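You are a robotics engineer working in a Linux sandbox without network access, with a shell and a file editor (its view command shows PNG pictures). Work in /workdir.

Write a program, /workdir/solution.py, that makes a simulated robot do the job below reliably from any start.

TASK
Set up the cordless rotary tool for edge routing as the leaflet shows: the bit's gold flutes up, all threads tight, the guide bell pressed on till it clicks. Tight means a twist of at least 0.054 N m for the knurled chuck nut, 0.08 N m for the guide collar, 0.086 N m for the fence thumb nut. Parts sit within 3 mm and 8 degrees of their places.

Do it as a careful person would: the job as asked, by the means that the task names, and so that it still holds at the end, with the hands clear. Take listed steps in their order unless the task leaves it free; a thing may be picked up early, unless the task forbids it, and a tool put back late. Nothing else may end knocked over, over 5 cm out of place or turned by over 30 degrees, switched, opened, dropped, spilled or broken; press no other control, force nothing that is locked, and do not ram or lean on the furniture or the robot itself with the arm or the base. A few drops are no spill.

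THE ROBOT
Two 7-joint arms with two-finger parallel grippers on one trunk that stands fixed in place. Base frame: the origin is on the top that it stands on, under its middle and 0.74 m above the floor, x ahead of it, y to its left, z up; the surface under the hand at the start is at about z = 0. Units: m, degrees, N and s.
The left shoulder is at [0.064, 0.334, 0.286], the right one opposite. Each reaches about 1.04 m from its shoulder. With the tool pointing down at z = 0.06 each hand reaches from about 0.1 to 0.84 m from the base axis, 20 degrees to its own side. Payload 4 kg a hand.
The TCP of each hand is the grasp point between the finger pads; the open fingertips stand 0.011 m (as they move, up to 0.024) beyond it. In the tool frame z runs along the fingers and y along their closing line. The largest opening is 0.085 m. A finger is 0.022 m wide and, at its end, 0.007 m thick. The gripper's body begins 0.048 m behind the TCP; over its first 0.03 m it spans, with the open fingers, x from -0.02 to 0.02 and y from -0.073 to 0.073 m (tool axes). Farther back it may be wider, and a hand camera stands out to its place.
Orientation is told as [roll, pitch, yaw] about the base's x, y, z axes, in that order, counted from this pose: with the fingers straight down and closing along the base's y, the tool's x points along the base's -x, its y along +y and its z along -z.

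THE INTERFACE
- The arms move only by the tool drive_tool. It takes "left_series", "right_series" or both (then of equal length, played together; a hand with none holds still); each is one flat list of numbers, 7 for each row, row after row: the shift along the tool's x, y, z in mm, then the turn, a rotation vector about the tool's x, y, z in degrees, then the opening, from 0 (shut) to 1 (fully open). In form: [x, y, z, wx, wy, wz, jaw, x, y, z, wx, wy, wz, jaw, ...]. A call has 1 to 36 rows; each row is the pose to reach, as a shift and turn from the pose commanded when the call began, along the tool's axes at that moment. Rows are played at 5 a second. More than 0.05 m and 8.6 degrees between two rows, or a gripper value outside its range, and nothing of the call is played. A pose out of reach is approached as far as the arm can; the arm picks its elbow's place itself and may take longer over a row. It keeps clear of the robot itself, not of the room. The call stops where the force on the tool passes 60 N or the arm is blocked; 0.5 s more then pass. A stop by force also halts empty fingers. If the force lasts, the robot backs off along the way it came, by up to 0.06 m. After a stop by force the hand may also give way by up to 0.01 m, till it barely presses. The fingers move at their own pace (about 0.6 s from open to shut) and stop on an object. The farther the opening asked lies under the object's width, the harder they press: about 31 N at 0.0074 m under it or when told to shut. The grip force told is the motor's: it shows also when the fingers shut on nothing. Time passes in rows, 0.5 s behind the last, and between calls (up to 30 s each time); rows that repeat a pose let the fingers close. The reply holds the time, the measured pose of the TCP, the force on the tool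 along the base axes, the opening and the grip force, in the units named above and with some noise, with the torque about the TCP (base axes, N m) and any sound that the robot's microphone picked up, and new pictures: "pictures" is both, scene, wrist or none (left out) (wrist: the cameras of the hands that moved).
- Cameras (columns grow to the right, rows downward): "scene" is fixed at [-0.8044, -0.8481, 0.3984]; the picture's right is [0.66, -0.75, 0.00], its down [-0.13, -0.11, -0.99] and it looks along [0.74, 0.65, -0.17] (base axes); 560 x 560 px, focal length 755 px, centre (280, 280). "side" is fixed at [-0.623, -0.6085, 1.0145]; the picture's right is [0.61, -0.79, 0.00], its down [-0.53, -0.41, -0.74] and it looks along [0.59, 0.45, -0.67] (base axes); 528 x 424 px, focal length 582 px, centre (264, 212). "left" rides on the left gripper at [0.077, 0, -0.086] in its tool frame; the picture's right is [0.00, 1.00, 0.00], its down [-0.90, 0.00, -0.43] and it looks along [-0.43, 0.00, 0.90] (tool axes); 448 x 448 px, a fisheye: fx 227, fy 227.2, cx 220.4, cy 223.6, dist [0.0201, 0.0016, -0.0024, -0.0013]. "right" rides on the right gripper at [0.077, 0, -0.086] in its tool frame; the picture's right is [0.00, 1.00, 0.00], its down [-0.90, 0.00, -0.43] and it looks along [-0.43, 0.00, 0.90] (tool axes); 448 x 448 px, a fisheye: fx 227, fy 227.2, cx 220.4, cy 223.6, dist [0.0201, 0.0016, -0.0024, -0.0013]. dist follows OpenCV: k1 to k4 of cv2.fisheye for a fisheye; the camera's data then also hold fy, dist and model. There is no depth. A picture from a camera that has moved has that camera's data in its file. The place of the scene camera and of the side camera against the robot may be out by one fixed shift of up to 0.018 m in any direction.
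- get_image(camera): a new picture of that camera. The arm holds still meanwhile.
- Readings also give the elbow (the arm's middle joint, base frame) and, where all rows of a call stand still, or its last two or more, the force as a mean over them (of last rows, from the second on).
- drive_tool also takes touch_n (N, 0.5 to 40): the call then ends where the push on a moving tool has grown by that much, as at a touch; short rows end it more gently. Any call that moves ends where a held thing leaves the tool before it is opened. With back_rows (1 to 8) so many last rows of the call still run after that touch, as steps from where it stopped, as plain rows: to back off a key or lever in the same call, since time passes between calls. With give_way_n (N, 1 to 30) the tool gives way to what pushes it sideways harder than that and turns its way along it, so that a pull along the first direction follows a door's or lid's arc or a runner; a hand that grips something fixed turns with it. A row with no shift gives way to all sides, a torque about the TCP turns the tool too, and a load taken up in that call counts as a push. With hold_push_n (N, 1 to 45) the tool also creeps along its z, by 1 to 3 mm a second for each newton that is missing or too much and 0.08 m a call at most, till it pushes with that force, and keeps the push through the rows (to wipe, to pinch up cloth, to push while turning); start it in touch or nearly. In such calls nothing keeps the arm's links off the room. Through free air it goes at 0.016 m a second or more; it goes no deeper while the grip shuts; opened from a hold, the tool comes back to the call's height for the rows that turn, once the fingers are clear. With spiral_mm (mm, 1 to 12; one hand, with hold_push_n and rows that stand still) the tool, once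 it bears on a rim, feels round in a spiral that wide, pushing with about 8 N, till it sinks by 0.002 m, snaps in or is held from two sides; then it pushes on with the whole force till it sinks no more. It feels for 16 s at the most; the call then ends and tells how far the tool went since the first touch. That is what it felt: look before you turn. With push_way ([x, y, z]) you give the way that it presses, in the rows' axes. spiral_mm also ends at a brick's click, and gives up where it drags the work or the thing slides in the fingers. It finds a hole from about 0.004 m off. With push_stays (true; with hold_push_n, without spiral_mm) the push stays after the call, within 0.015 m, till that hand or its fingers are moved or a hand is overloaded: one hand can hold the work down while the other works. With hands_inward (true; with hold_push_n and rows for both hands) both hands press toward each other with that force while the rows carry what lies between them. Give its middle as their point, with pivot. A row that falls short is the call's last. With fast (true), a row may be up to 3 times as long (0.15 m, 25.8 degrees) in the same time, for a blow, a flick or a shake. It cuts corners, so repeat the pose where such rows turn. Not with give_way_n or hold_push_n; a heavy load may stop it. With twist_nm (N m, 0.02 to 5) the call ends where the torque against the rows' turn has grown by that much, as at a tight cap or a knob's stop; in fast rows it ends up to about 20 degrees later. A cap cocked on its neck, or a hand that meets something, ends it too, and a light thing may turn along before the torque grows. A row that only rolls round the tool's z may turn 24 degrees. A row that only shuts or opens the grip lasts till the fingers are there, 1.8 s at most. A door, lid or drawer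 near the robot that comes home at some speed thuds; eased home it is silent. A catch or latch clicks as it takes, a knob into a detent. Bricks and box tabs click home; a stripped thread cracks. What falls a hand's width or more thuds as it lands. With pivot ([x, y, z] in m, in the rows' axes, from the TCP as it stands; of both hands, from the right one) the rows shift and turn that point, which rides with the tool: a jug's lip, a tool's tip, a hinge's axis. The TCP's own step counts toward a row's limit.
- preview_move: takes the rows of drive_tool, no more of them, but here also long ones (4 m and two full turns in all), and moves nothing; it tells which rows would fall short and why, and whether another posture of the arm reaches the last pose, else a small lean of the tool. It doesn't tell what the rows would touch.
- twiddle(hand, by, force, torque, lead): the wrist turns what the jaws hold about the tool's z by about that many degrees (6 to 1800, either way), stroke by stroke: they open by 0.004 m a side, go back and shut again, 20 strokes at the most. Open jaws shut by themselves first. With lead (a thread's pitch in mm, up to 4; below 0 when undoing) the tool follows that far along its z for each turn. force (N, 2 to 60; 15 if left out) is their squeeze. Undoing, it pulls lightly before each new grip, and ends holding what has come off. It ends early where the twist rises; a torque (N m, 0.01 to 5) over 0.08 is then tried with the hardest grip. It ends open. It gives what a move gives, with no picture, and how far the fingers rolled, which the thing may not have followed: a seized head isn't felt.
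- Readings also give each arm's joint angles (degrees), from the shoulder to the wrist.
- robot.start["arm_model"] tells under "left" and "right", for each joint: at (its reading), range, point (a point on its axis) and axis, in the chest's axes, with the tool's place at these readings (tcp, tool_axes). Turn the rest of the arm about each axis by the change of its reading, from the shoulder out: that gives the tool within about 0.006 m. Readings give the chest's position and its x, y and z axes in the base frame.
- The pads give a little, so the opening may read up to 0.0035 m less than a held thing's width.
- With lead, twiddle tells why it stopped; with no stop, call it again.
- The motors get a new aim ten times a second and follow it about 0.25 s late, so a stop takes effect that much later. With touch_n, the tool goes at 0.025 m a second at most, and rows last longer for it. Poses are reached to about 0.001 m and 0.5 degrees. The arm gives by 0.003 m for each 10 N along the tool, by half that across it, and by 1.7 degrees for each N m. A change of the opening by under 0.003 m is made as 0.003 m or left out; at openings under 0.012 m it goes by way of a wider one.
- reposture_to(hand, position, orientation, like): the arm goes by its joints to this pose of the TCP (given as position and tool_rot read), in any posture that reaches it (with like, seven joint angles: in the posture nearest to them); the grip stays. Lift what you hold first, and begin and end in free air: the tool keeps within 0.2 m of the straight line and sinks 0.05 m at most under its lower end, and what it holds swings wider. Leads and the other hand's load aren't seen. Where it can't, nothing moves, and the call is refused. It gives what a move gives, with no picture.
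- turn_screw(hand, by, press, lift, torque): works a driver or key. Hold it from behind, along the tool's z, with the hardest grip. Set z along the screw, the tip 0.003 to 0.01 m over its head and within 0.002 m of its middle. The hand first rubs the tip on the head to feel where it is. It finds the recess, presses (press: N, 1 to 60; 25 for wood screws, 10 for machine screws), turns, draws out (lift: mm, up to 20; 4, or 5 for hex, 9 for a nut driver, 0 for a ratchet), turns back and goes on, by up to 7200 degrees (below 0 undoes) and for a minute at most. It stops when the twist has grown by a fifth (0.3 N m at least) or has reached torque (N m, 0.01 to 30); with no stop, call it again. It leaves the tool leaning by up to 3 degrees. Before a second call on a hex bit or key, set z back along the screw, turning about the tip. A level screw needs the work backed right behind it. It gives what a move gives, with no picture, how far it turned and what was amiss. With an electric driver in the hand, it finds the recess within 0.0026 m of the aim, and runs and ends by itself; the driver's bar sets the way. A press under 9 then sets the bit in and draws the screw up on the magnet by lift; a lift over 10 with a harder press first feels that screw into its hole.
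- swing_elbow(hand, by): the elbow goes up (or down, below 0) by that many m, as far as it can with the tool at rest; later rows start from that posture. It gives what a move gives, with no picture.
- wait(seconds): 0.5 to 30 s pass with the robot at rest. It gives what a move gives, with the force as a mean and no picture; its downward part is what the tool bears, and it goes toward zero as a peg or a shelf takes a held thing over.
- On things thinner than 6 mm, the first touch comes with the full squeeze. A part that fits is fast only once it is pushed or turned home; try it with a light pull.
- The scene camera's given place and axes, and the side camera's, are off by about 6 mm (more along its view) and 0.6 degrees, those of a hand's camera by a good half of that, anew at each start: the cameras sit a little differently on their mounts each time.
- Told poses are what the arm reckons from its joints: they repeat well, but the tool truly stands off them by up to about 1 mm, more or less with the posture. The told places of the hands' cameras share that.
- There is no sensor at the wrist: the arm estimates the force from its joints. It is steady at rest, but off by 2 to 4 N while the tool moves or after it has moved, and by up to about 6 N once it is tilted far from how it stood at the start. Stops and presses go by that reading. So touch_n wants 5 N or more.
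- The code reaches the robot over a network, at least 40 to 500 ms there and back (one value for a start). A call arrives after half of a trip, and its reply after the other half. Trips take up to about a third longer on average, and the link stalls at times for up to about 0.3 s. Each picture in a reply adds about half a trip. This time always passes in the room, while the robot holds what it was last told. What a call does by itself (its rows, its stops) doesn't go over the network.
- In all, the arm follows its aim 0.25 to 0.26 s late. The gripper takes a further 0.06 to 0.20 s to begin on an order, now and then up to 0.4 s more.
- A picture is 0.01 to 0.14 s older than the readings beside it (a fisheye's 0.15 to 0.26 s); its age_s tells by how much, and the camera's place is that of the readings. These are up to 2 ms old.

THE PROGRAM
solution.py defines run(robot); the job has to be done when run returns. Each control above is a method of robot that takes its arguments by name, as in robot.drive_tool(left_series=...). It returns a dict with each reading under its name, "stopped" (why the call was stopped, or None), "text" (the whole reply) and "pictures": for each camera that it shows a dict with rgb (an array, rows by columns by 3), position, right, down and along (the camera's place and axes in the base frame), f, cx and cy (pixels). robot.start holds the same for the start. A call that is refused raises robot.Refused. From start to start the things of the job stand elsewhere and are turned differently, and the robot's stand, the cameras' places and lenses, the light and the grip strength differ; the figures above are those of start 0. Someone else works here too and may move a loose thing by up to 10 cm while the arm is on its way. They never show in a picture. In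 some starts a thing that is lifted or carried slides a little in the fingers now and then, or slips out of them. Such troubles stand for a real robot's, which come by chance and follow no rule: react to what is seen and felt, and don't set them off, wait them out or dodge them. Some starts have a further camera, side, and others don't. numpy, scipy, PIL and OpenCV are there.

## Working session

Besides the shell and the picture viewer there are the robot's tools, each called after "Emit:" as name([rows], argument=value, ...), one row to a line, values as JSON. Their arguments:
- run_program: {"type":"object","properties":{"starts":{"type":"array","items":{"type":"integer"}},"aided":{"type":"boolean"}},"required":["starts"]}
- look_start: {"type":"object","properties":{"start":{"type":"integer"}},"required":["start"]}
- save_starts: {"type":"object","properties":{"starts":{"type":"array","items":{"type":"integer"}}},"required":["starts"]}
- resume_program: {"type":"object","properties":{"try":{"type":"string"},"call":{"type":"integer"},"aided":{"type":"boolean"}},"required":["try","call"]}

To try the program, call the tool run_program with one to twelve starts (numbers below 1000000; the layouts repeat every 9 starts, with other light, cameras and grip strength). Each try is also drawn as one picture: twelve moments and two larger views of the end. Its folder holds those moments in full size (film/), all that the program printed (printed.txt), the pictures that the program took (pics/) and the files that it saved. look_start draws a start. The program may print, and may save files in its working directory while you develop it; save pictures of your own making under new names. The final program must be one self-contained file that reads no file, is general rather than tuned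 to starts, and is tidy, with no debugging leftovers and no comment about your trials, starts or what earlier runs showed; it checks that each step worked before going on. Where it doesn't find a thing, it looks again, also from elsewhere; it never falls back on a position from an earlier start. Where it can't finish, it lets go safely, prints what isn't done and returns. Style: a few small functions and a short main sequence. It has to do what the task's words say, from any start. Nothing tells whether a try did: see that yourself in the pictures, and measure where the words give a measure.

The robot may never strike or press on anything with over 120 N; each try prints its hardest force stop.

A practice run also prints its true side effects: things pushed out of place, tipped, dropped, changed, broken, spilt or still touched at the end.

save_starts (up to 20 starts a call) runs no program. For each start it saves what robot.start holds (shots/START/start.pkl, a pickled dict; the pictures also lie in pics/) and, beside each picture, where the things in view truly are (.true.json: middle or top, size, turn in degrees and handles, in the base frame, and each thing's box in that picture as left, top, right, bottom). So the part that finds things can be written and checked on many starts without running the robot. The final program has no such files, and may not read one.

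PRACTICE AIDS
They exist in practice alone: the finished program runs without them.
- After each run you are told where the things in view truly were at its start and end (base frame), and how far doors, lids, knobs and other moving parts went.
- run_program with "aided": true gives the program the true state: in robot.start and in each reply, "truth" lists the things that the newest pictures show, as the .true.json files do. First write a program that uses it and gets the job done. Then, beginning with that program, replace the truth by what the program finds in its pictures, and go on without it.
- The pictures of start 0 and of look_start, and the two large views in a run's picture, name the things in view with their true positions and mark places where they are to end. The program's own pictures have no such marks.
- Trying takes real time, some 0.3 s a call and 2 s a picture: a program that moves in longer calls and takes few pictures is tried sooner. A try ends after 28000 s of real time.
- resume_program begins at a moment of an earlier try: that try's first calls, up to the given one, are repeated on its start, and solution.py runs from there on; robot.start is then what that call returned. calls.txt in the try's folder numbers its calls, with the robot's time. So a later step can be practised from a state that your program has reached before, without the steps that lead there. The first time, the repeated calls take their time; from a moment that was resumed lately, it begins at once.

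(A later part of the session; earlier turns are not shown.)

```bash
cd /workdir && cat src/1_vision.py src/2_parts.py
```

```text
"""Sets up the cordless rotary tool for edge routing, in the leaflet's order.

The right hand fits the collet, bit, chuck nut and collar, the left hand the bell, fence and thumb nuts.
Things are found with the hand cameras, by matching their outlines at their known heights.
A pose is [x, y, z, heading] in m and degrees; a hand's heading is the side on which its camera stands out.
"""
import re
from dataclasses import dataclass, replace

import cv2
import numpy as np
from scipy.optimize import least_squares
from scipy.spatial.transform import Rotation

MM = 0.001


class Unfinished(Exception):
    """A step could not be done."""


# ---------------------------------------------------------------- poses and outlines

def spin(heading):
    return Rotation.from_euler("z", heading, degrees=True).as_matrix()


def shifted(pose, x=0.0, y=0.0, z=0.0, turn=0.0):
    """The pose moved along its own axes."""
    return np.r_[pose[:3] + spin(pose[3]) @ [x, y, z], pose[3] + turn]


def placed(pose, z=None, heading=None):
    """The pose with another height or heading."""
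    return np.r_[pose[:2], pose[2] if z is None else z, pose[3] if heading is None else heading]


def apart(a, b):
    """Distance of two poses in plan."""
    return np.linalg.norm(np.subtract(a[:2], b[:2]))


def wrapped(angle, middle=0.0):
    return (angle - middle + 180) % 360 - 180 + middle


def circle(radius, brighter=0, centre=(0, 0), arc=(0, 360), count=24, wall=0):
    """An outline: rows of [x, y, normal x, normal y, brighter, wall], from sizes in mm.

    brighter is 1 where the outside is the brighter side, -1 where the inside is, 0 for either.
    wall is the height of a side face that looks like the top, so that its lower edge shows instead.
    """
    angles = np.radians(np.linspace(*arc, count, endpoint=False))
    normals = np.c_[np.cos(angles), np.sin(angles)]
    return np.c_[(centre + radius * normals) * MM, normals, np.tile([brighter, wall * MM], (count, 1))]


def sides(corners, brighter=0, count=14, wall=0):
    """An outline along a chain of corners that runs anticlockwise."""
    steps = np.linspace(0.08, 0.92, count)[:, None]
    edges = []
    for a, b in zip(np.array(corners[:-1]), np.array(corners[1:])):
        way = (b - a) / np.linalg.norm(b - a)
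        edges.append(np.c_[(a + steps * (b - a)) * MM, np.tile([way[1], -way[0], brighter, wall * MM], (count, 1))])
    return np.vstack(edges)


def box(back, front, half_width, brighter=0):
    return sides([(back, -half_width), (front, -half_width), (front, half_width),
                  (back, half_width), (back, -half_width)], brighter)


def laid(outline, pose, eye=None):
    """An outline's points and normals in the base frame, as they show from eye."""
    axes = spin(pose[3])[:, :2].T
    points, normals = outline[:, :2] @ axes + pose[:3], outline[:, 2:4] @ axes
    if eye is not None:
        points[:, 2] -= outline[:, 5] * (((eye - points) * normals).sum(1) > 0)
    return points, normals


# ---------------------------------------------------------------- pictures

class View:
    """A fisheye picture, and where it was taken. The mount is the camera's own shift and turn off its told place."""

    def __init__(self, picture, mount):
        self.rgb = picture["rgb"].astype(np.float32)
        self.focal = np.array([picture["f"], picture["fy"]])
        self.centre = np.array([picture["cx"], picture["cy"]])
        self.bend = [*picture["dist"][::-1], 1]
        self.told_position = np.array(picture["position"])
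        self.told_axes = Rotation.from_matrix(np.c_[picture["right"], picture["down"], picture["along"]]).as_matrix()
        self.remount(mount)

    def remount(self, mount):
        self.position = self.told_position + self.told_axes @ mount[:3]
        self.axes = self.told_axes @ Rotation.from_rotvec(mount[3:]).as_matrix()
        return self

    def project(self, points):
        local = (points - self.position) @ self.axes
        aside = np.hypot(local[..., 0], local[..., 1]) + 1e-12
        angle = np.arctan2(aside, local[..., 2])
        scale = angle * np.polyval(self.bend, angle ** 2) / aside
        return local[..., :2] * scale[..., None] * self.focal + self.centre

    def at(self, pixels):
        return cv2.remap(self.rgb, pixels.astype(np.float32), None, cv2.INTER_CUBIC, borderMode=cv2.BORDER_REPLICATE)

    def plan(self, centre, cells, cell):
        """The level plane through centre as seen from above (rows along x), and which of it lies in the picture."""
        steps = np.arange(-cells, cells + 1) * cell
        pixels = self.project(np.dstack(np.meshgrid(steps, steps, 0, indexing="ij")) + centre[:3])
        return self.at(pixels).clip(0), np.linalg.norm(pixels - self.centre, axis=2) < 0.95 * self.focal[0]

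    def pixel_size(self, point):
        return np.linalg.norm(point[:3] - self.position) / self.focal[0]


def edge_fields(image, seen):
    """Edge directions of a plan, levelled in strength: two signed layers and two that ignore the sign."""
    gx, gy = np.gradient(cv2.GaussianBlur(np.sqrt(image), (0, 0), 1.0), axis=(0, 1))
    xx, yy, xy = (gx * gx).mean(2), (gy * gy).mean(2), (gx * gy).mean(2)
    power = xx + yy + 0.12 ** 2
    fields = np.dstack([gx.mean(2) / np.sqrt(power), gy.mean(2) / np.sqrt(power), (xx - yy) / power, 2 * xy / power])
    return fields * seen[..., None]


def outline_scores(view, outline, centre, cells, cell, headings):
    """How well an outline fits at each cell round centre, and at which heading it fits best there."""
    margin = int(np.linalg.norm(outline[:, :2], axis=1).max() / cell) + 2
    fields = edge_fields(*view.plan(centre, cells + margin, cell))
    sign = outline[:, 4:5]
    scores = []
    for heading in headings:
        points, normals = laid(outline, np.r_[0, 0, 0, heading])
        nx, ny = normals[:, 0], normals[:, 1]
        weights = np.c_[sign * normals[:, :2], (sign == 0) * np.c_[nx * nx - ny * ny, 2 * nx * ny]]
        kernel = np.zeros((2 * margin + 1, 2 * margin + 1, 4), np.float32)
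        np.add.at(kernel, tuple(np.rint(points[:, :2] / cell).astype(int).T + margin), weights / len(outline))
        scores.append(cv2.matchTemplate(fields, kernel, cv2.TM_CCORR))
    return np.max(scores, axis=0), np.asarray(headings)[np.argmax(scores, axis=0)]


def goldness(image):
    return np.log((image[..., 0] + image[..., 1] + 16) / (2 * image[..., 2] + 16))


def paleness(view, centre, cells, cell, radius):
    """A penalty for each cell round centre where a disc is no more golden than its surroundings."""
    margin = int(6 * radius / cell)
    gold = goldness(view.plan(centre, cells + margin, cell)[0])
    excess = cv2.GaussianBlur(gold, (0, 0), 0.6 * radius / cell) - cv2.GaussianBlur(gold, (0, 0), 3 * radius / cell)
    return np.clip(0.5 - 5 * excess[margin:-margin, margin:-margin], 0, 1)


def flute_scores(view, tip, cells, cell):
    """How much a thin gold rod seems to stand at each cell round tip, with its upper end at that height."""
    layers = []
    for depth in np.linspace(1, 23, 12) * MM:
        image, seen = view.plan(tip[:3] - [0, 0, depth], cells, cell)
        gold = goldness(image) * seen
        layers.append(cv2.GaussianBlur(gold, (0, 0), 1.0 * MM / cell) - cv2.GaussianBlur(gold, (0, 0), 3 * MM / cell))
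    return np.mean(layers, axis=0)


def trace(view, outline, pose, reach):
    """Where the picture's edges lie beside the outline: pixels, their normals and how sure each is."""
    points, normals = laid(outline, pose, view.position)
    pixels = view.project(points)
    along = view.project(points + np.cross([0, 0, 1e-4], normals)) - pixels
    along /= np.linalg.norm(along, axis=1)[:, None]
    across = np.c_[-along[:, 1], along[:, 0]]
    steps = np.arange(-reach - 0.5, reach + 0.55, 0.1)
    rays = pixels[:, None] + steps[:, None] * across[:, None]
    profiles = np.mean([view.at(rays + aside * along[:, None]) for aside in (-0.7, 0, 0.7)], axis=0)
    change = profiles[:, 10:] - profiles[:, :-10]
    sign = outline[:, 4:5]
    strength = np.where(sign != 0, change.mean(2) * sign, np.sqrt((change ** 2).mean(2)))
    best = strength.argmax(1)
    sure = np.clip(strength.max(1) / 12 - 0.3, 0, 1) * (best > 0) * (best < strength.shape[1] - 1)
    return pixels + steps[5 + best, None] * across, across, sure


def misfit(view, outline, pose, edges):
    pixels, across, sure = edges
    return ((view.project(laid(outline, pose, view.position)[0]) - pixels) * across).sum(1) * sure


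class Clutter:
    """A map of how unlike the bare top each place round centre looks, from 0 to 1."""

    CELL, CELLS = 2 * MM, 150

    def __init__(self, views, centre):
        self.centre = np.r_[centre[:2], 6 * MM]
        maps = []
        for view in views:
            image, seen = view.plan(self.centre, self.CELLS, self.CELL)
            tones = np.dstack([np.log(image.mean(2) + 8) / 0.5, goldness(image) / 0.2])
            maps.append(np.where(seen, np.linalg.norm(tones - np.median(tones[seen], axis=0), axis=2), 1))
        self.map = np.clip(2 * np.min(maps, axis=0) - 1, 0, 1)

    def under(self, pose, xs, ys):
        """The mean over a grid of places, given in the pose's axes."""
        points = np.array([(x, y, 0) for x in xs for y in ys]) @ spin(pose[3]).T + pose[:3]
        cells = np.rint((points - self.centre)[:, :2] / self.CELL).astype(int) + self.CELLS
        return self.map[tuple(cells.clip(0, 2 * self.CELLS).T)].mean()


# ---------------------------------------------------------------- the parts

@dataclass(eq=False)
class Part:
    name: str
    outline: object       # of its top face; None for the bit, which is told by its flutes
    height: float         # of that face above its foot
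    width: float = 0.0    # between the fingers
    reach: float = 0.0    # height of the TCP above that face when gripping
    least: float = 0.6    # score from which it counts as seen
    turns: bool = False   # whether its heading matters
    gold: bool = False


def rings(hole, rim, brighter=0):
    return np.vstack([circle(hole, 1), circle(rim, brighter)])


STAND = Part("tool stand", np.vstack([box(-42.5, 42.5, 42.5), box(-23, 23, 23, 1)]), 46 * MM, least=0.4, turns=True)
RACK = Part("rack", box(-85, 85, 20, -1), 12 * MM, turns=True)
SHAFT = Part("tool shaft", rings(2.7, 4.1, -1), 167 * MM)
COLLET = Part("collet", rings(1.8, 3.5), 20 * MM, 7 * MM, 17 * MM, gold=True)
BIT = Part("bit", None, 58 * MM, 3.2 * MM, -8 * MM, least=0.15)
CHUCK_NUT = Part("chuck nut", rings(1.7, 5.9), 22 * MM, 15 * MM, 13 * MM)
CHUCK_TOP = replace(CHUCK_NUT, outline=circle(5.9, -1, count=36))
COLLAR = Part("guide collar", rings(10, 13.6), 33 * MM, 30 * MM, 7 * MM, least=0.5)
BELL = Part("guide bell", np.vstack([circle(29, arc=(55, 310), count=32, wall=3), circle(19, count=32),
                                     sides([(21, -29), (56, -29), (56, 29), (21, 29)], wall=3)]),
            53 * MM, 58 * MM, 8 * MM, least=0.45, turns=True)
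FENCE = Part("fence", np.vstack([circle(2.45, 1, (13, side), count=12) for side in (-20, 20)] + [box(-19, 24, 29, -1)]),
             10 * MM, 58 * MM, 11 * MM, turns=True)
FENCE_TOP = replace(FENCE, outline=box(-19, 24, 29, -1))
THUMB_NUT = Part("thumb nut", rings(2, 7.6), 14 * MM, 16 * MM, 12.5 * MM, gold=True)


def spot(views, part, guess, reach, turn=10):
    """The best place for a part near guess that all views agree on, and its score."""
    radius = 0 if part.outline is None else np.linalg.norm(part.outline[:, :2], axis=1).max()
    cell = max(0.5 * min(view.pixel_size(guess) for view in views), radius / 45)
    cells = int(reach / cell) + 1
    headings = guess[3] + (np.arange(-turn, turn + 1, 3) if part.turns else np.zeros(1))
    maps = []
    for view in views:
        if part.outline is None:
            scores = flute_scores(view, guess, cells, cell)
            best = np.full_like(scores, guess[3])
        else:
            scores, best = outline_scores(view, part.outline, guess, cells, cell, headings)
        if part.gold:
            scores = scores - paleness(view, guess, cells, cell, radius)
        maps.append(scores)
    agreed = np.min([cv2.dilate(scores, np.ones((3, 3))) for scores in maps], axis=0)
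    index = np.unravel_index(np.argmax(agreed + np.mean(maps, axis=0)), agreed.shape)
    return np.r_[guess[:2] + (np.array(index) - cells) * cell, guess[2], best[index]], agreed[index]


def sight(view, part, guess, reach):
    """A part's pose as one view shows it, fitted to its edges, or None where it isn't seen."""
    pose, score = spot([view], part, guess, reach)
    if score < part.least:
        return None
    free = np.eye(4)[:4 if part.turns else 2] * [MM, MM, MM, 1]
    for search in (2.5, 1.8, 1.3):
        edges = trace(view, part.outline, pose, search)
        step = least_squares(lambda x: misfit(view, part.outline, pose + x @ free, edges),
                             np.zeros(len(free)), loss="cauchy", f_scale=0.4).x
        pose = pose + step @ free
    return pose


def cross_flutes(views, guess):
    """Where the bit stands, from views of two sides, or None where it isn't seen."""
    cell, cells = 0.1 * MM, 140
    maps = np.array([flute_scores(view, guess, cells, cell)[90:-90, 90:-90] for view in views])
    row, column = np.unravel_index(np.argmax(maps.sum(0)), maps.shape[1:])
    if maps[:, row, column].min() < BIT.least:
        return None
    return guess + np.r_[(row - 50) * cell, (column - 50) * cell, 0, 0]
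```

```bash
cd /workdir && cat src/3_hand.py
```

```text
# ---------------------------------------------------------------- the hands

FULL_OPENING = 0.085
TRAVEL_Z = 0.29        # TCP height at which any held part clears the finished tool
HOVER_Z = 0.09         # TCP height at which open fingers clear every loose part
TOUCH_N = 8
POINTING_DOWN = np.diag([1.0, -1.0, -1.0])


def tool_axes(heading, lean):
    """The hand's axes; a positive lean tips the wrist toward the camera's side."""
    return Rotation.from_euler("ZY", [heading, lean], degrees=True).as_matrix() @ POINTING_DOWN


class Hand:
    def __init__(self, robot, side):
        self.robot, self.side = robot, side
        self.sign = 1 if side == "left" else -1
        self.ahead = -80 * self.sign     # the heading in the middle of the wrist's range
        self.facing = -90 if side == "left" else 180   # the heading for work on the tool
        self.hold = None
        self.mount = np.zeros(6)
        self.mount_weight = np.diag(1 / np.array([0.003, 0.003, 0.004, 0.006, 0.006, 0.006]))
        self.sounds = []
        self.read(robot.start)
        self.jaw = FULL_OPENING
        self.resume()

    def read(self, reply):
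        self.text, self.stopped = reply["text"], reply["stopped"]
        self.position = np.array(reply[f"{self.side}_position"])
        turn = Rotation.from_euler("xyz", reply[f"{self.side}_tool_rot"], degrees=True)
        self.axes = turn.as_matrix() @ tool_axes(180, 0)
        self.width = reply[f"{self.side}_grip_width"]
        self.push = reply[f"{self.side}_contact_force"][2]
        self.sounds += re.findall(r"heard: (.*)", self.text)

    def resume(self):
        """Takes the measured pose as the commanded one, as the robot does after a stop."""
        heading = wrapped(np.degrees(np.arctan2(self.axes[1, 0], self.axes[0, 0])), self.ahead)
        self.aim = np.r_[self.position, heading, -np.degrees(np.arcsin(self.axes[2, 0]))]
        self.aim_axes = self.axes

    def stations(self, start, pose, lean, stride, swing):
        goal = np.r_[pose[:3], wrapped(pose[3], self.ahead), lean]
        count = max(np.linalg.norm(goal[:3] - start[:3]) / stride, np.linalg.norm(goal[3:] - start[3:]) / swing, 1)
        return list(np.linspace(start, goal, int(np.ceil(count)) + 1)[1:])

    def series(self, stations, jaw):
        rows = [[*self.aim_axes.T @ (station[:3] - self.aim[:3]) / MM,
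                 *Rotation.from_matrix(self.aim_axes.T @ tool_axes(*station[3:])).as_rotvec(degrees=True),
                 min(jaw / FULL_OPENING, 1)] for station in stations]
        return {f"{self.side}_series": np.ravel(rows).tolist()}

    def play(self, stations, **options):
        """Drives through the stations; False where the robot stopped or fell short."""
        for first in range(0, len(stations), 20):
            chunk = stations[first:first + 20]
            self.read(self.robot.drive_tool(**self.series(chunk, self.jaw), **options))
            if self.stopped or "out of reach" in self.text:
                self.resume()
                return False
            self.aim, self.aim_axes = chunk[-1], tool_axes(*chunk[-1][3:])
        return True

    def move(self, pose, lean=0.0, stride=0.03):
        """Goes straight to a pose through free air; False where it fell short or was stopped."""
        return self.play(self.stations(self.aim, pose, lean, stride, 8))

    def go(self, pose, lean=0.0, stride=0.03):
        if not (self.move(pose, lean, stride) or self.move(pose, lean, stride)):
            raise Unfinished(f"the {self.side} hand could not get to its place")

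    def rise(self, height=TRAVEL_Z, stride=0.03):
        """Backs off along the fingers, up to a height."""
        if self.aim[2] < height - MM:
            self.go(backed_off(self.aim, self.aim[4], height), self.aim[4], stride)

    def travel(self, pose, lean=0.0):
        """Goes up, across, and down along the fingers."""
        self.rise()
        self.go(backed_off(pose, lean, max(TRAVEL_Z, pose[2])), lean)
        if pose[2] < TRAVEL_Z:
            self.go(pose, lean)

    def can_follow(self, path, lean, jaw):
        stations = [self.aim]
        for pose in path:
            stations += self.stations(stations[-1], pose, lean, 0.1, 30)
        reply = self.robot.preview_move(**self.series(stations[1:], jaw))
        return "row" not in str(reply.get(f"{self.side} hand would fall short"))

    def grip(self, opening):
        self.jaw = opening
        self.play([self.aim] * 2)

    def settle(self, point, pose, lean=0.0):
        """Brings a point that rides with the tool to a pose. The joints stick, so each correction comes from above."""
        aim = np.r_[pose[:3] - tool_axes(pose[3], lean) @ point, pose[3]]
        self.go(aim, lean, stride=0.015)
        for _ in range(4):
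            miss = pose[:3] - self.position - self.axes @ point
            if np.linalg.norm(miss[:2]) < 0.35 * MM:
                return
            aim[:2] += miss[:2] * (0.5 if np.linalg.norm(miss[:2]) < MM else 1)
            self.play([np.r_[shifted(aim, z=rise)[:3], self.aim[3:]] for rise in (3 * MM, 1.5 * MM, 0)])

    def lower(self, distance):
        """Sinks until something is touched, by distance at the most."""
        start, axes = self.aim, self.aim_axes
        if not self.play(self.stations(start, shifted(start, z=-distance), start[4], 1.5 * MM, 8), touch_n=TOUCH_N):
            self.aim, self.aim_axes = np.r_[start[:2], self.position[2], start[3:]], axes

    def twiddle(self, by, torque, lead):
        """Screws the held part on; returns the degrees rolled and whether the torque was reached."""
        self.read(self.robot.twiddle(hand=self.side, by=by, force=15, torque=torque, lead=lead))
        self.resume()
        self.jaw = self.width
        rolled = re.search(r"fingers rolled: (-?[\d.]+)", self.text)
        return float(rolled[1]) if rolled else 0.0, "rose to the torque" in self.text

    def reposture(self, x, y, heading, like):
        position = [x, self.sign * y, 0.42]
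        self.read(self.robot.reposture_to(hand=self.side, position=position,
                                          orientation=[0, 0, wrapped(heading + 180)], like=like))
        self.resume()

    def make_ready(self):
        """Takes the elbow-up posture in front of the robot."""
        self.reposture(0.23, 0.16, -130 * self.sign, [45, -18, 0, 92, 0, 105, 85])

    def park(self):
        """Stretches out to the side, clear of the other arm's work."""
        self.reposture(0.06, 0.57, 0, [-90, -18, 0, 92, 0, 105, 90])
        self.go([0.06, self.sign * 0.75, 0.42, 0])

    def look(self):
        self.read(self.robot.wait(seconds=0.5))
        return View(self.robot.get_image(camera=self.side)["pictures"][self.side], self.mount)

    def triangulate(self, part, sightings, guess, slack):
        """A part's pose from (view, pose) sightings, its height being known to slack. Also refines the mount."""
        marks = circle(25, count=4) if part.turns else circle(0, count=1)
        seen = [(view, view.project(laid(marks, pose)[0])) for view, pose in sightings]
        start = np.r_[self.mount, placed(sightings[-1][1], z=guess[2])]
        unit = np.r_[[MM] * 9, 1]

        def errors(x):
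            mount, pose = np.split(start + x * unit, [6])
            pixels = [view.remount(mount).project(laid(marks, pose)[0]) - shown for view, shown in seen]
            return np.r_[np.ravel(pixels) / (0.25 * len(marks) ** 0.5), self.mount_weight @ (mount - self.mount),
                         (pose[2] - guess[2]) / slack, x[9] / 30]

        fit = least_squares(errors, np.zeros(10))
        if np.abs(fit.fun).max() > 5:
            raise Unfinished(f"the views of the {part.name} disagree")
        spread = np.linalg.inv(fit.jac.T @ fit.jac)[:6, :6] * MM ** 2
        self.mount, pose = np.split(start + fit.x * unit, [6])
        self.mount_weight = np.linalg.cholesky(np.linalg.inv(spread)).T
        return pose


def backed_off(pose, lean, height):
    """The hand's pose drawn back along its fingers to a height."""
    back = height - pose[2]
    return shifted(np.array(pose[:4]), x=back * np.tan(np.radians(lean)), z=back)
```

```bash
cd /workdir && cat src/4_steps.py; cat dev/log.py; cat dev/exp.py
```

```text
# ---------------------------------------------------------------- finding and measuring

SURVEYS = {  # pairs of hand poses from which the top is searched, the likeliest first
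    "right": [[(0.19, 0.06, TRAVEL_Z, 180), (0.19, 0.18, TRAVEL_Z, 180)],
              [(0.18, 0.10, TRAVEL_Z, 90), (0.08, 0.10, TRAVEL_Z, 120)],
              [(0.20, -0.04, TRAVEL_Z, 200), (0.20, 0.04, TRAVEL_Z, 130)]],
    "left": [[(0.09, -0.13, TRAVEL_Z, -90), (0.20, -0.13, TRAVEL_Z, -90)],
             [(0.08, -0.15, TRAVEL_Z, -170), (0.16, -0.20, TRAVEL_Z, -170)],
             [(0.22, -0.22, TRAVEL_Z, -60), (0.24, -0.32, TRAVEL_Z, -80)]]}


def survey(hand, stations):
    hand.travel(np.array(stations[0]))
    views = []
    for station in stations:
        hand.move(station)
        views.append(hand.look())
    return views


def search(hand, part, surveys, levels, heading, turn=180):
    """A part's rough pose, standing on one of the levels, and the views that showed it."""
    for stations in surveys:
        views = survey(hand, stations)
        x, y, _ = np.mean([view.position for view in views], axis=0)
        pose, score = max((spot(views, part, np.r_[x, y, level + part.height, heading], 0.24, turn) for level in levels),
                          key=lambda found: found[1])
        if score >= part.least:
            return pose, views
    raise Unfinished(f"the {part.name} is nowhere to be seen")


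def measure(hand, part, guess, stations, lean=0.0, reach=8 * MM, slack=0.7 * MM):
    """A part's exact pose, from close looks at it."""
    views = []
    for station in stations:
        hand.go(station, lean)
        views.append(hand.look())
    if part is BIT:
        pose = cross_flutes(views, guess)
    else:
        sightings = [(view, sight(view, part, guess, reach)) for view in views]
        sightings = [sighting for sighting in sightings if sighting[1] is not None]
        pose = hand.triangulate(part, sightings, guess, slack) if len(sightings) >= min(2, len(views)) else None
    if pose is None:
        raise Unfinished(f"the {part.name} is not where it should be")
    return pose


def calibrate(hand, part, guess, height):
    """Measures a round face on the tool from five sides, which also shows how the camera sits."""
    above = placed(guess, height, hand.facing)
    stations = [shifted(above, y=0.06 * hand.sign, z=0.05)] + [shifted(above, turn=turn) for turn in (-45, 0, 45)]
    stations.append(shifted(above, z=0.06))
    hand.travel(stations[0])
    return measure(hand, part, guess, stations, reach=14 * MM, slack=0.3 * MM)


def inspect(hand, part, guess, slack=2 * MM):
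    """The pose of a part on the tool, which must be within 2 mm of its place."""
    above = placed(guess, max(guess[2] + 0.035, 0.23), hand.facing)
    hand.rise(above[2])
    hand.grip(FULL_OPENING)
    for turns in ((-35, 35), (15, -50)):
        try:
            pose = measure(hand, part, guess, [shifted(above, turn=turn) for turn in turns], reach=4 * MM, slack=slack)
        except Unfinished:
            continue
        if np.linalg.norm(pose[:3] - guess[:3]) < 2.5 * MM and abs(pose[3] - guess[3]) < 6:
            return pose
    raise Unfinished(f"the {part.name} does not sit in its place")


# ---------------------------------------------------------------- keeping clear

FINGER_LENGTH = 24 * MM   # from the TCP to the shut fingertips
HAND_BULK = np.array([    # spheres [x, y, z, radius] round the hand behind its fingers, in the tool's axes
    (0, -48, -58, 26), (0, 48, -58, 26), (75, 0, -95, 24), (50, -25, -165, 26), (50, 25, -165, 26),
    (0, 0, -105, 42), (0, 0, -150, 46), (0, 0, -195, 46), (0, 0, -240, 46), (0, 0, -285, 46)]) * MM


class Bench:
    """The fixtures, and spheres round all that the hands must stay clear of."""

    def __init__(self, shaft, rack):
        self.shaft, self.rack = shaft, rack
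        self.bulk = np.empty((0, 4))
        foot = placed(shaft, z=0)
        self.add(foot, [(x, y, 26, 22) for x in (-26, 0, 26) for y in (-26, 0, 26)])
        self.add(foot, [(0, 0, z, 25) for z in range(60, 200, 20)])
        self.add(np.zeros(4), [(0, 0, 30, 52), (45, 0, 65, 28)] + [(0, 0, z, 22) for z in range(100, 400, 30)])
        self.add(np.zeros(4), [(60, y, z, 55) for y in (-332, 332) for z in range(20, 320, 40)])

    def add(self, pose, spheres):
        spheres = np.array(spheres) * MM
        self.bulk = np.vstack([self.bulk, np.c_[spheres[:, :3] @ spin(pose[3]).T + pose[:3], spheres[:, 3]]])

    def clearance(self, path, lean, jaw):
        fingers = [(0, side * (jaw / 2 + aside), z, 0.012) for side in (-1, 1) for aside, z in ((0, 0.012), (0.01, -0.02))]
        hand = np.vstack([HAND_BULK, fingers])
        poses = np.vstack([np.linspace(a, b, 8) for a, b in zip(path, path[1:])])
        centres = np.array([pose[:3] + hand[:, :3] @ tool_axes(pose[3], lean).T for pose in poses])
        gaps = np.linalg.norm(centres[:, :, None] - self.bulk[:, :3], axis=3) - hand[:, 3:] - self.bulk[:, 3]
        return gaps.min()

    def allows(self, hand, path, lean, jaw):
        return self.clearance(path, lean, jaw) > 4 * MM and hand.can_follow(path, lean, jaw)


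def grip_pose(part, pose, heading, lean):
    """Where the hand stands to grip a part. When it leans, the lower corners of the fingertips reach down as far."""
    tips = pose[:3] + [0, 0, part.reach - FINGER_LENGTH + 6 * MM * np.sin(np.radians(lean))]
    return np.r_[tips - tool_axes(heading, lean) @ [lean / 6 * MM, 0, FINGER_LENGTH], heading]


def free_headings(hand, bench, part, pose, clutter, lean):
    """The headings at which a part can be gripped, the freest first."""
    turns = range(0, 360, 15) if not part.turns else (0, 90, 180, 270) if part is FENCE and lean else (0,)
    headings = [wrapped(pose[3] + turn, hand.ahead) for turn in turns]
    pads = (part.width / 2 + np.arange(5, 15, 3) * MM) * [[-1], [1]]

    def cost(heading):
        grip = grip_pose(part, pose, heading, lean)
        room = bench.clearance([backed_off(grip, lean, TRAVEL_Z), grip], lean, part.width + 0.01)
        return (4 * clutter.under(placed(pose, heading=heading), np.arange(-12, 13, 4) * MM, pads.ravel())
                + clutter.under(grip, np.arange(50, 101, 10) * MM, np.arange(-40, 41, 10) * MM)
                + 60 * max(0.03 - room, 0) + (0 if lean else abs(heading - hand.facing) / 180))

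    return sorted((heading for heading in headings if abs(heading - hand.ahead) <= 152), key=cost)


def plan_grip(hand, bench, part, pose, clutter):
    """The hand's heading and lean for gripping a part, and the poses from which it looks at the part first."""
    for lean, tries in ((0, 5), (15, 3), (30, 3), (40, 3)):
        for heading in free_headings(hand, bench, part, pose, clutter, lean)[:tries]:
            grip = grip_pose(part, pose, heading, lean)
            hover = backed_off(grip, lean, max(HOVER_Z, grip[2] + 0.035))
            for turns in [(0,)] if lean else [(-35, 35), (60, 0), (-60, 0)]:
                looks = [shifted(hover, turn=turn) for turn in turns]
                if (all(abs(look[3] - hand.ahead) <= 152 for look in looks)
                        and bench.allows(hand, [backed_off(looks[0], lean, TRAVEL_Z), *looks, hover], lean, LOOK_OPENING)
                        and bench.allows(hand, [backed_off(grip, lean, TRAVEL_Z), grip], lean, part.width + 0.01)):
                    return heading, lean, looks
    raise Unfinished(f"the {part.name} stands where the hand cannot get at it")


# ---------------------------------------------------------------- picking up and putting in

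LOOK_OPENING = FULL_OPENING
PECKS = [(0, 0), (0, 0), (0.8, 0), (-0.8, 0), (0, 0.8), (0, -0.8), (1.6, 0), (-1.6, 0),
         (0.8, 1.4), (-0.8, -1.4), (-0.8, 1.4), (0.8, -1.4), (2.4, 0), (-2.4, 0)]


@dataclass
class Hold:
    """A part in the hand."""
    part: Part
    origin: np.ndarray    # where it stood, with the hand's heading
    point: np.ndarray     # the middle of its top face, in the tool's axes
    lean: float


def take(hand, part, pose, heading, lean):
    """Closes the fingers on a part that the hand hovers over, and lifts it a little."""
    grip = grip_pose(part, pose, heading, lean)
    hand.go(backed_off(grip, lean, hand.aim[2]), lean)
    hand.grip(part.width + 0.01)
    hand.go(backed_off(grip, lean, grip[2] + 0.022), lean)
    if not hand.play(hand.stations(hand.aim, grip, lean, 2.5 * MM, 8), touch_n=10) and hand.position[2] > grip[2] + 2 * MM:
        raise Unfinished(f"something is in the way beside the {part.name}")
    hand.settle(np.zeros(3), grip, lean)
    hand.grip(0)
    if not 0.75 * part.width - 1.5 * MM < hand.width < part.width + 2.5 * MM:
        hand.grip(part.width + 0.01)
        raise Unfinished(f"the fingers missed the {part.name}")
    point = hand.axes.T @ (pose[:3] - hand.position) * [1, 0, 1]
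    hand.hold = Hold(part, placed(pose, heading=heading), point, lean)
    hand.go(shifted(hand.aim, z=0.02), lean, stride=0.005)


def held_pose(hand):
    return np.r_[hand.position + hand.axes @ hand.hold.point, hand.aim[3]]


def carry(hand, pose):
    hold = hand.hold
    hand.travel(np.r_[pose[:3] - tool_axes(pose[3], hold.lean) @ hold.point, pose[3]], hold.lean)
    if hand.width < 0.75 * hold.part.width - 1.5 * MM:
        hand.hold = None
        raise Unfinished(f"the {hold.part.name} slipped out of the fingers")
    view = hand.look()
    if hold.part is not BIT:
        seen = sight(view, hold.part, held_pose(hand), 6 * MM)
        print("   in hand", None if seen is None else hand.axes.T @ (seen[:3] - held_pose(hand)[:3]) * 1e3)


def seat(hand, goal, entry):
    """Lowers the held part from entry above its goal until it rests there, feeling round where it catches."""
    hold, height = hand.hold, entry + 3 * MM
    for x, y in PECKS:
        hand.settle(hold.point, shifted(goal, x * MM, y * MM, height), hold.lean)
        hand.lower(height + 3 * MM)
        short = held_pose(hand)[2] - goal[2]
        print("   short", hold.part.name, short * 1e3)
        if short < 1.8 * MM:
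            return
        height = short + 3 * MM
        hand.go(shifted(hand.aim, z=3 * MM), hold.lean)
    raise Unfinished(f"the {hold.part.name} will not go in")


def let_go(hand):
    hand.grip(hand.width + 0.01)
    hand.hold = None


def put_down(hand, pose):
    carry(hand, shifted(pose, z=0.02))
    seat(hand, pose, 0.015)
    let_go(hand)


def free_place(hand, bench, clutter):
    """A bare place on the top near the held part's own, with room all round for an upright hand."""
    hold = hand.hold
    steps = np.arange(-0.2, 0.21, 0.02)
    patch = np.linspace(-1, 1, 15) * (hold.part.width / 2 + 0.025)
    places = [placed(hold.origin + [x, y, 0, 0], z=hold.part.height) for x in steps for y in steps]
    places = [place for place in places if apart(place, (0.06, 0.332 * hand.sign)) > 0.29
              and (np.linalg.norm(bench.bulk[:, :2] - place[:2], axis=1) - bench.bulk[:, 3]).min() > 0.1]
    for place in sorted(places, key=lambda p: 10 * clutter.under(p, patch, patch) + apart(p, hold.origin))[:12]:
        grip = grip_pose(hold.part, place, place[3], hold.lean)
        if bench.allows(hand, [backed_off(grip, hold.lean, TRAVEL_Z), grip], hold.lean, hand.width + 0.01):
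            return place
    raise Unfinished(f"there is no room to set the {hold.part.name} down")


def pick(hand, bench, part, attempt):
    """Finds a part and takes it with the hand upright. One in a tight corner is first set down in the open."""
    surveys, levels = SURVEYS[hand.side], [0.0]
    if part in (COLLET, BIT, CHUCK_NUT):
        over = placed(bench.rack, 0.13)
        surveys = [[placed(shifted(over, x=x), heading=hand.facing) for x in (0.045, -0.025)]] + surveys
        levels = {COLLET: [RACK.height + MM], BIT: [RACK.height], CHUCK_NUT: [RACK.height, 0.0]}[part]
    for _ in range(2):
        hand.rise()
        hand.grip(LOOK_OPENING)
        guess, views = search(hand, part, surveys[attempt // 2:] + surveys[:attempt // 2], levels, hand.facing)
        clutter = Clutter(views, guess)
        heading, lean, looks = plan_grip(hand, bench, part, guess, clutter)
        hand.travel(looks[0], lean)
        pose = measure(hand, part, guess, looks, lean)
        if part.turns:
            heading += wrapped(pose[3] - guess[3])
        take(hand, part, pose, heading, lean)
        if not lean:
            return
        hand.rise()
        put_down(hand, free_place(hand, bench, clutter))
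    raise Unfinished(f"the {part.name} cannot be taken upright")


def bring(hand, bench, part, goal, entry):
    """Fetches a part and seats it at its goal; it is still held afterwards."""
    for attempt in range(6):
        try:
            pick(hand, bench, part, attempt)
            goal = goal if part.turns else placed(goal, heading=hand.facing)
            carry(hand, shifted(goal, z=entry + 0.01))
            seat(hand, goal, entry)
            return
        except Unfinished as trouble:
            print(f"Trying again: {trouble}.")
            if hand.hold:
                put_down(hand, hand.hold.origin)
    raise Unfinished(f"the {part.name} could not be put in its place")


# ---------------------------------------------------------------- the steps

def find_tool(hand):
    """Finds the tool in its stand and the rack of small parts."""
    surveys = [[(0.19, -0.08, TRAVEL_Z, 180), (0.19, 0.05, TRAVEL_Z, 180)]] + SURVEYS[hand.side]
    stand, _ = search(hand, STAND, surveys, [0.0], -90, turn=45)
    rack, _ = search(hand, RACK, SURVEYS[hand.side], [0.0], stand[3], turn=90)
    shaft = calibrate(hand, SHAFT, placed(stand, z=SHAFT.height), SHAFT.height + 0.03)
    return Bench(shaft, rack)


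def drop_in(hand, bench, part, goal, entry, shown=None):
    """Sets a part in its place, lets go, and returns its pose there."""
    bring(hand, bench, part, goal, entry)
    let_go(hand)
    return inspect(hand, shown or part, goal)


def screw_on(hand, bench, part, goal, entry, travel, lead, torque, shown=None):
    """Sets a part on its thread and screws it down by travel to its goal, until a second try finds it tight too."""
    bring(hand, bench, part, shifted(goal, z=travel), entry)
    hand.hold = None
    turned = 0
    for _ in range(8):
        rolled, tight = hand.twiddle(720, torque, lead)
        if tight and rolled < 15:
            return inspect(hand, shown or part, goal)
        turned += rolled
        hand.go(placed(goal, goal[2] + part.reach + max(travel - turned / 360 * lead * MM, 0), hand.aim[3]))
    raise Unfinished(f"the {part.name} does not come tight")


def press_on_bell(hand, bench, goal):
    """Sets the bell on the collar and presses its ring down with both fingertips until it clicks."""
    bring(hand, bench, BELL, shifted(goal, z=MM), 0.06)
    hand.sounds.clear()
    let_go(hand)
    hand.rise(goal[2] + 0.03)
    hand.grip(0.041)
    hand.settle(np.zeros(3), shifted(goal, z=0.028))
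    for _ in range(20):
        if {"snap", "click"} & set(" ".join(hand.sounds).replace(",", " ").split()):
            bench.add(goal, [(x, y, 5, 20) for x in (-10, 15, 40) for y in (-14, 14)])
            return inspect(hand, BELL, goal)
        if hand.push > 52:
            break
        hand.move(shifted(hand.aim, z=-2 * MM))
    raise Unfinished("the bell does not click")


def take_places(left, right):
    """Draws both hands back from the window, parks the left arm and readies the right."""
    for hand in (left, right):
        hand.rise(0.45)
        hand.go(np.r_[0.25, hand.aim[1:4]])
    left.go([0.23, 0.16, 0.42, -130])
    left.make_ready()
    left.park()
    right.make_ready()


def change_arms(left, right):
    right.rise(0.35)
    right.go([0.23, -0.16, 0.42, 130])
    right.park()
    left.go([0.06, 0.57, 0.42, 0])
    left.make_ready()


def assemble(left, right):
    """Does the leaflet's steps; yields each one's name before it begins."""
    yield "finding the tool"
    take_places(left, right)
    bench = find_tool(right)
    shaft = bench.shaft
    yield "collet"
    collet = drop_in(right, bench, COLLET, shifted(shaft, z=8 * MM), entry=12 * MM)
    yield "bit"
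    tip = drop_in(right, bench, BIT, placed(collet, shaft[2] + 45 * MM), entry=21 * MM)
    yield "chuck nut"
    nut = screw_on(right, bench, CHUCK_NUT, placed((tip + shaft) / 2, shaft[2] + 13 * MM), entry=52 * MM,
                   travel=2.2 * MM, lead=0.8, torque=0.1, shown=CHUCK_TOP)
    yield "guide collar"
    screw_on(right, bench, COLLAR, placed(nut, shaft[2] + 7.5 * MM), entry=67 * MM, travel=3.5 * MM, lead=2, torque=0.15)
    yield "guide bell"
    change_arms(left, right)
    nut = calibrate(left, CHUCK_TOP, placed(nut, shaft[2] + 13 * MM), shaft[2] + 0.065)
    bell = press_on_bell(left, bench, shifted(nut, z=26.5 * MM))
    yield "fence"
    drop_in(left, bench, FENCE, shifted(bell, x=32 * MM, z=10 * MM), entry=19 * MM, shown=FENCE_TOP)
    for name, y in (("first thumb nut", 20 * MM), ("second thumb nut", -20 * MM)):
        yield name
        screw_on(left, bench, THUMB_NUT, shifted(bell, 45 * MM, y, 24 * MM), entry=6 * MM,
                 travel=3.6 * MM, lead=0.7, torque=0.15)


def run(robot):
    left, right = Hand(robot, "left"), Hand(robot, "right")
    step = None
    try:
        for step in assemble(left, right):
            print(f"Step: {step}")
        print("Done: the tool is set up for edge routing.")
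    except (Unfinished, robot.Refused) as trouble:
        print(f"Not done: {step}, and the steps after it ({trouble}).")
    for hand in (left, right):
        hand.rise(0.35)


import pickle as _pk, time as _time
np.set_printoptions(precision=2,suppress=True,linewidth=220)
def _mm(p): return None if p is None else np.array(p)*([1e3]*3+[1]*(len(p)-3))
_read=Hand.read
def _r(self,reply):
    _read(self,reply); self.reply=reply; self.q=reply[self.side+'_joint angles']; self.force=reply[self.side+'_contact_force']
    x=[l for l in reply['text'].split('\n') if l and not l.startswith(('left_','right_','chest','t:','left joints','right joints'))]
    if x and hasattr(self,'aim'): print('    ! t=%.0f'%reply['t'],self.side[0],_mm(self.position),self.force,'w',self.width,' | '.join(x)[:260])
Hand.read=_r
def _wrap(owner,name,show):
    f=getattr(owner,name) if not isinstance(owner,dict) else owner[name]
    def g(*a,**k):
        r=f(*a,**k); show(r,*a,**k); return r
    if isinstance(owner,dict): owner[name]=g
    else: setattr(owner,name,g)
G=globals()
_wrap(G,'spot',lambda r,v,p,g,reach,turn=0:print('    spot',p.name,len(v),_mm(r[0]),'%.2f'%r[1]))
_wrap(G,'cross_flutes',lambda r,v,g:print('    flutes',_mm(r)))
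_wrap(Hand,'triangulate',lambda r,h,p,s,g,sl:print('  tri',p.name,_mm(r),'guess',_mm(g),'mount',h.mount[:3]*1e3,np.degrees(h.mount[3:]),'each',*[_mm(x[1]) for x in s]))
_wrap(Hand,'settle',lambda r,h,pt,pose,lean=0:print('  settle',_mm(pose),'miss',(h.position+h.axes@pt-pose[:3])*1e3,'q',np.round(h.q).astype(int)))
_wrap(Hand,'lower',lambda r,h,d:print('  lower',_mm(h.position),h.force))
_wrap(Hand,'move',lambda r,h,pose,*a,**k:r or print('  SHORT',_mm(pose),_mm(h.position),h.q))
_wrap(Hand,'can_follow',lambda r,h,path,lean,jaw:r or print('    cannot follow',_mm(path[0]),_mm(path[-1]),lean))
_wrap(G,'plan_grip',lambda r,h,b,p,*a:print('  plan',p.name,r[0],r[1],[l[3] for l in r[2]]))
_wrap(G,'free_place',lambda r,*a:print('  free place',_mm(r)))
_as=assemble
def assemble(l,r):
    for s in _as(l,r):
        print('== t',max(l.reply['t'],r.reply['t']),'real',round(_time.time()-_T0)); yield s
_T0=_time.time()
_wrap(Hand,'grip',lambda r,h,o:o or print('  shut',h.width))
def _save(name,*objs):
    _pk.dump([{k:v for k,v in o.__dict__.items() if k not in('robot','reply')} if isinstance(o,Hand) else o for o in objs],open(name+'.state','wb'))
def _load(f,*hands):
    s=_pk.load(open(f,'rb'))
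    for h,d in zip(hands,s): h.__dict__.update(d)
    return s[len(hands):]


def run(robot):
    left, right = Hand(robot, "left"), Hand(robot, "right")
    take_places(left,right); bench=find_tool(right); print('shaft',_mm(bench.shaft),'rack',_mm(bench.rack))
    print('mast',[right.can_follow([np.array([x,y,0.29,h]),np.array([x,y,z,h])],0,0.02) for x,y,z,h in ((0.04,0.0,0.06,0),(0.0,0.06,0.04,90),(0.0,0.08,0.04,90),(0,0.1,0.04,90))])
    def dry(hand,part):
        surveys, levels = SURVEYS[hand.side], [0.0]
        if part in (COLLET, BIT, CHUCK_NUT):
            over = placed(bench.rack, 0.13)
            surveys = [[placed(shifted(over, x=x), heading=hand.facing) for x in (0.045, -0.025)]] + surveys
            levels = {COLLET: [RACK.height + MM], BIT: [RACK.height], CHUCK_NUT: [RACK.height, 0.0]}[part]
        key=tuple(surveys[0][0])
        if key not in C: C[key]=survey(hand,surveys[0])
        views=C[key]; x,y,_=np.mean([v.position for v in views],0)
        guess,sc=max((spot(views, part, np.r_[x, y, level + part.height, hand.facing], 0.24, 180) for level in levels),key=lambda f:f[1])
        cl=Clutter(views,guess); cv2.imwrite('clutter_%s.png'%part.name.replace(' ',''),(cl.map[::-1,::-1]*255).astype(np.uint8))
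        try: plan_grip(hand,bench,part,guess,cl)
        except Unfinished as e: print(e)
    C={}
    for p in (COLLET,BIT,CHUCK_NUT,COLLAR): dry(right,p)
    change_arms(left,right)
    calibrate(left,SHAFT,bench.shaft,0.23)
    dry(left,BELL); bench.add(shifted(bench.shaft,z=0.04), [(x, y, 5, 20) for x in (-10, 15, 40) for y in (-14, 14)])
    dry(left,FENCE); dry(left,THUMB_NUT)
    print('real',_time.time()-_T0)
```

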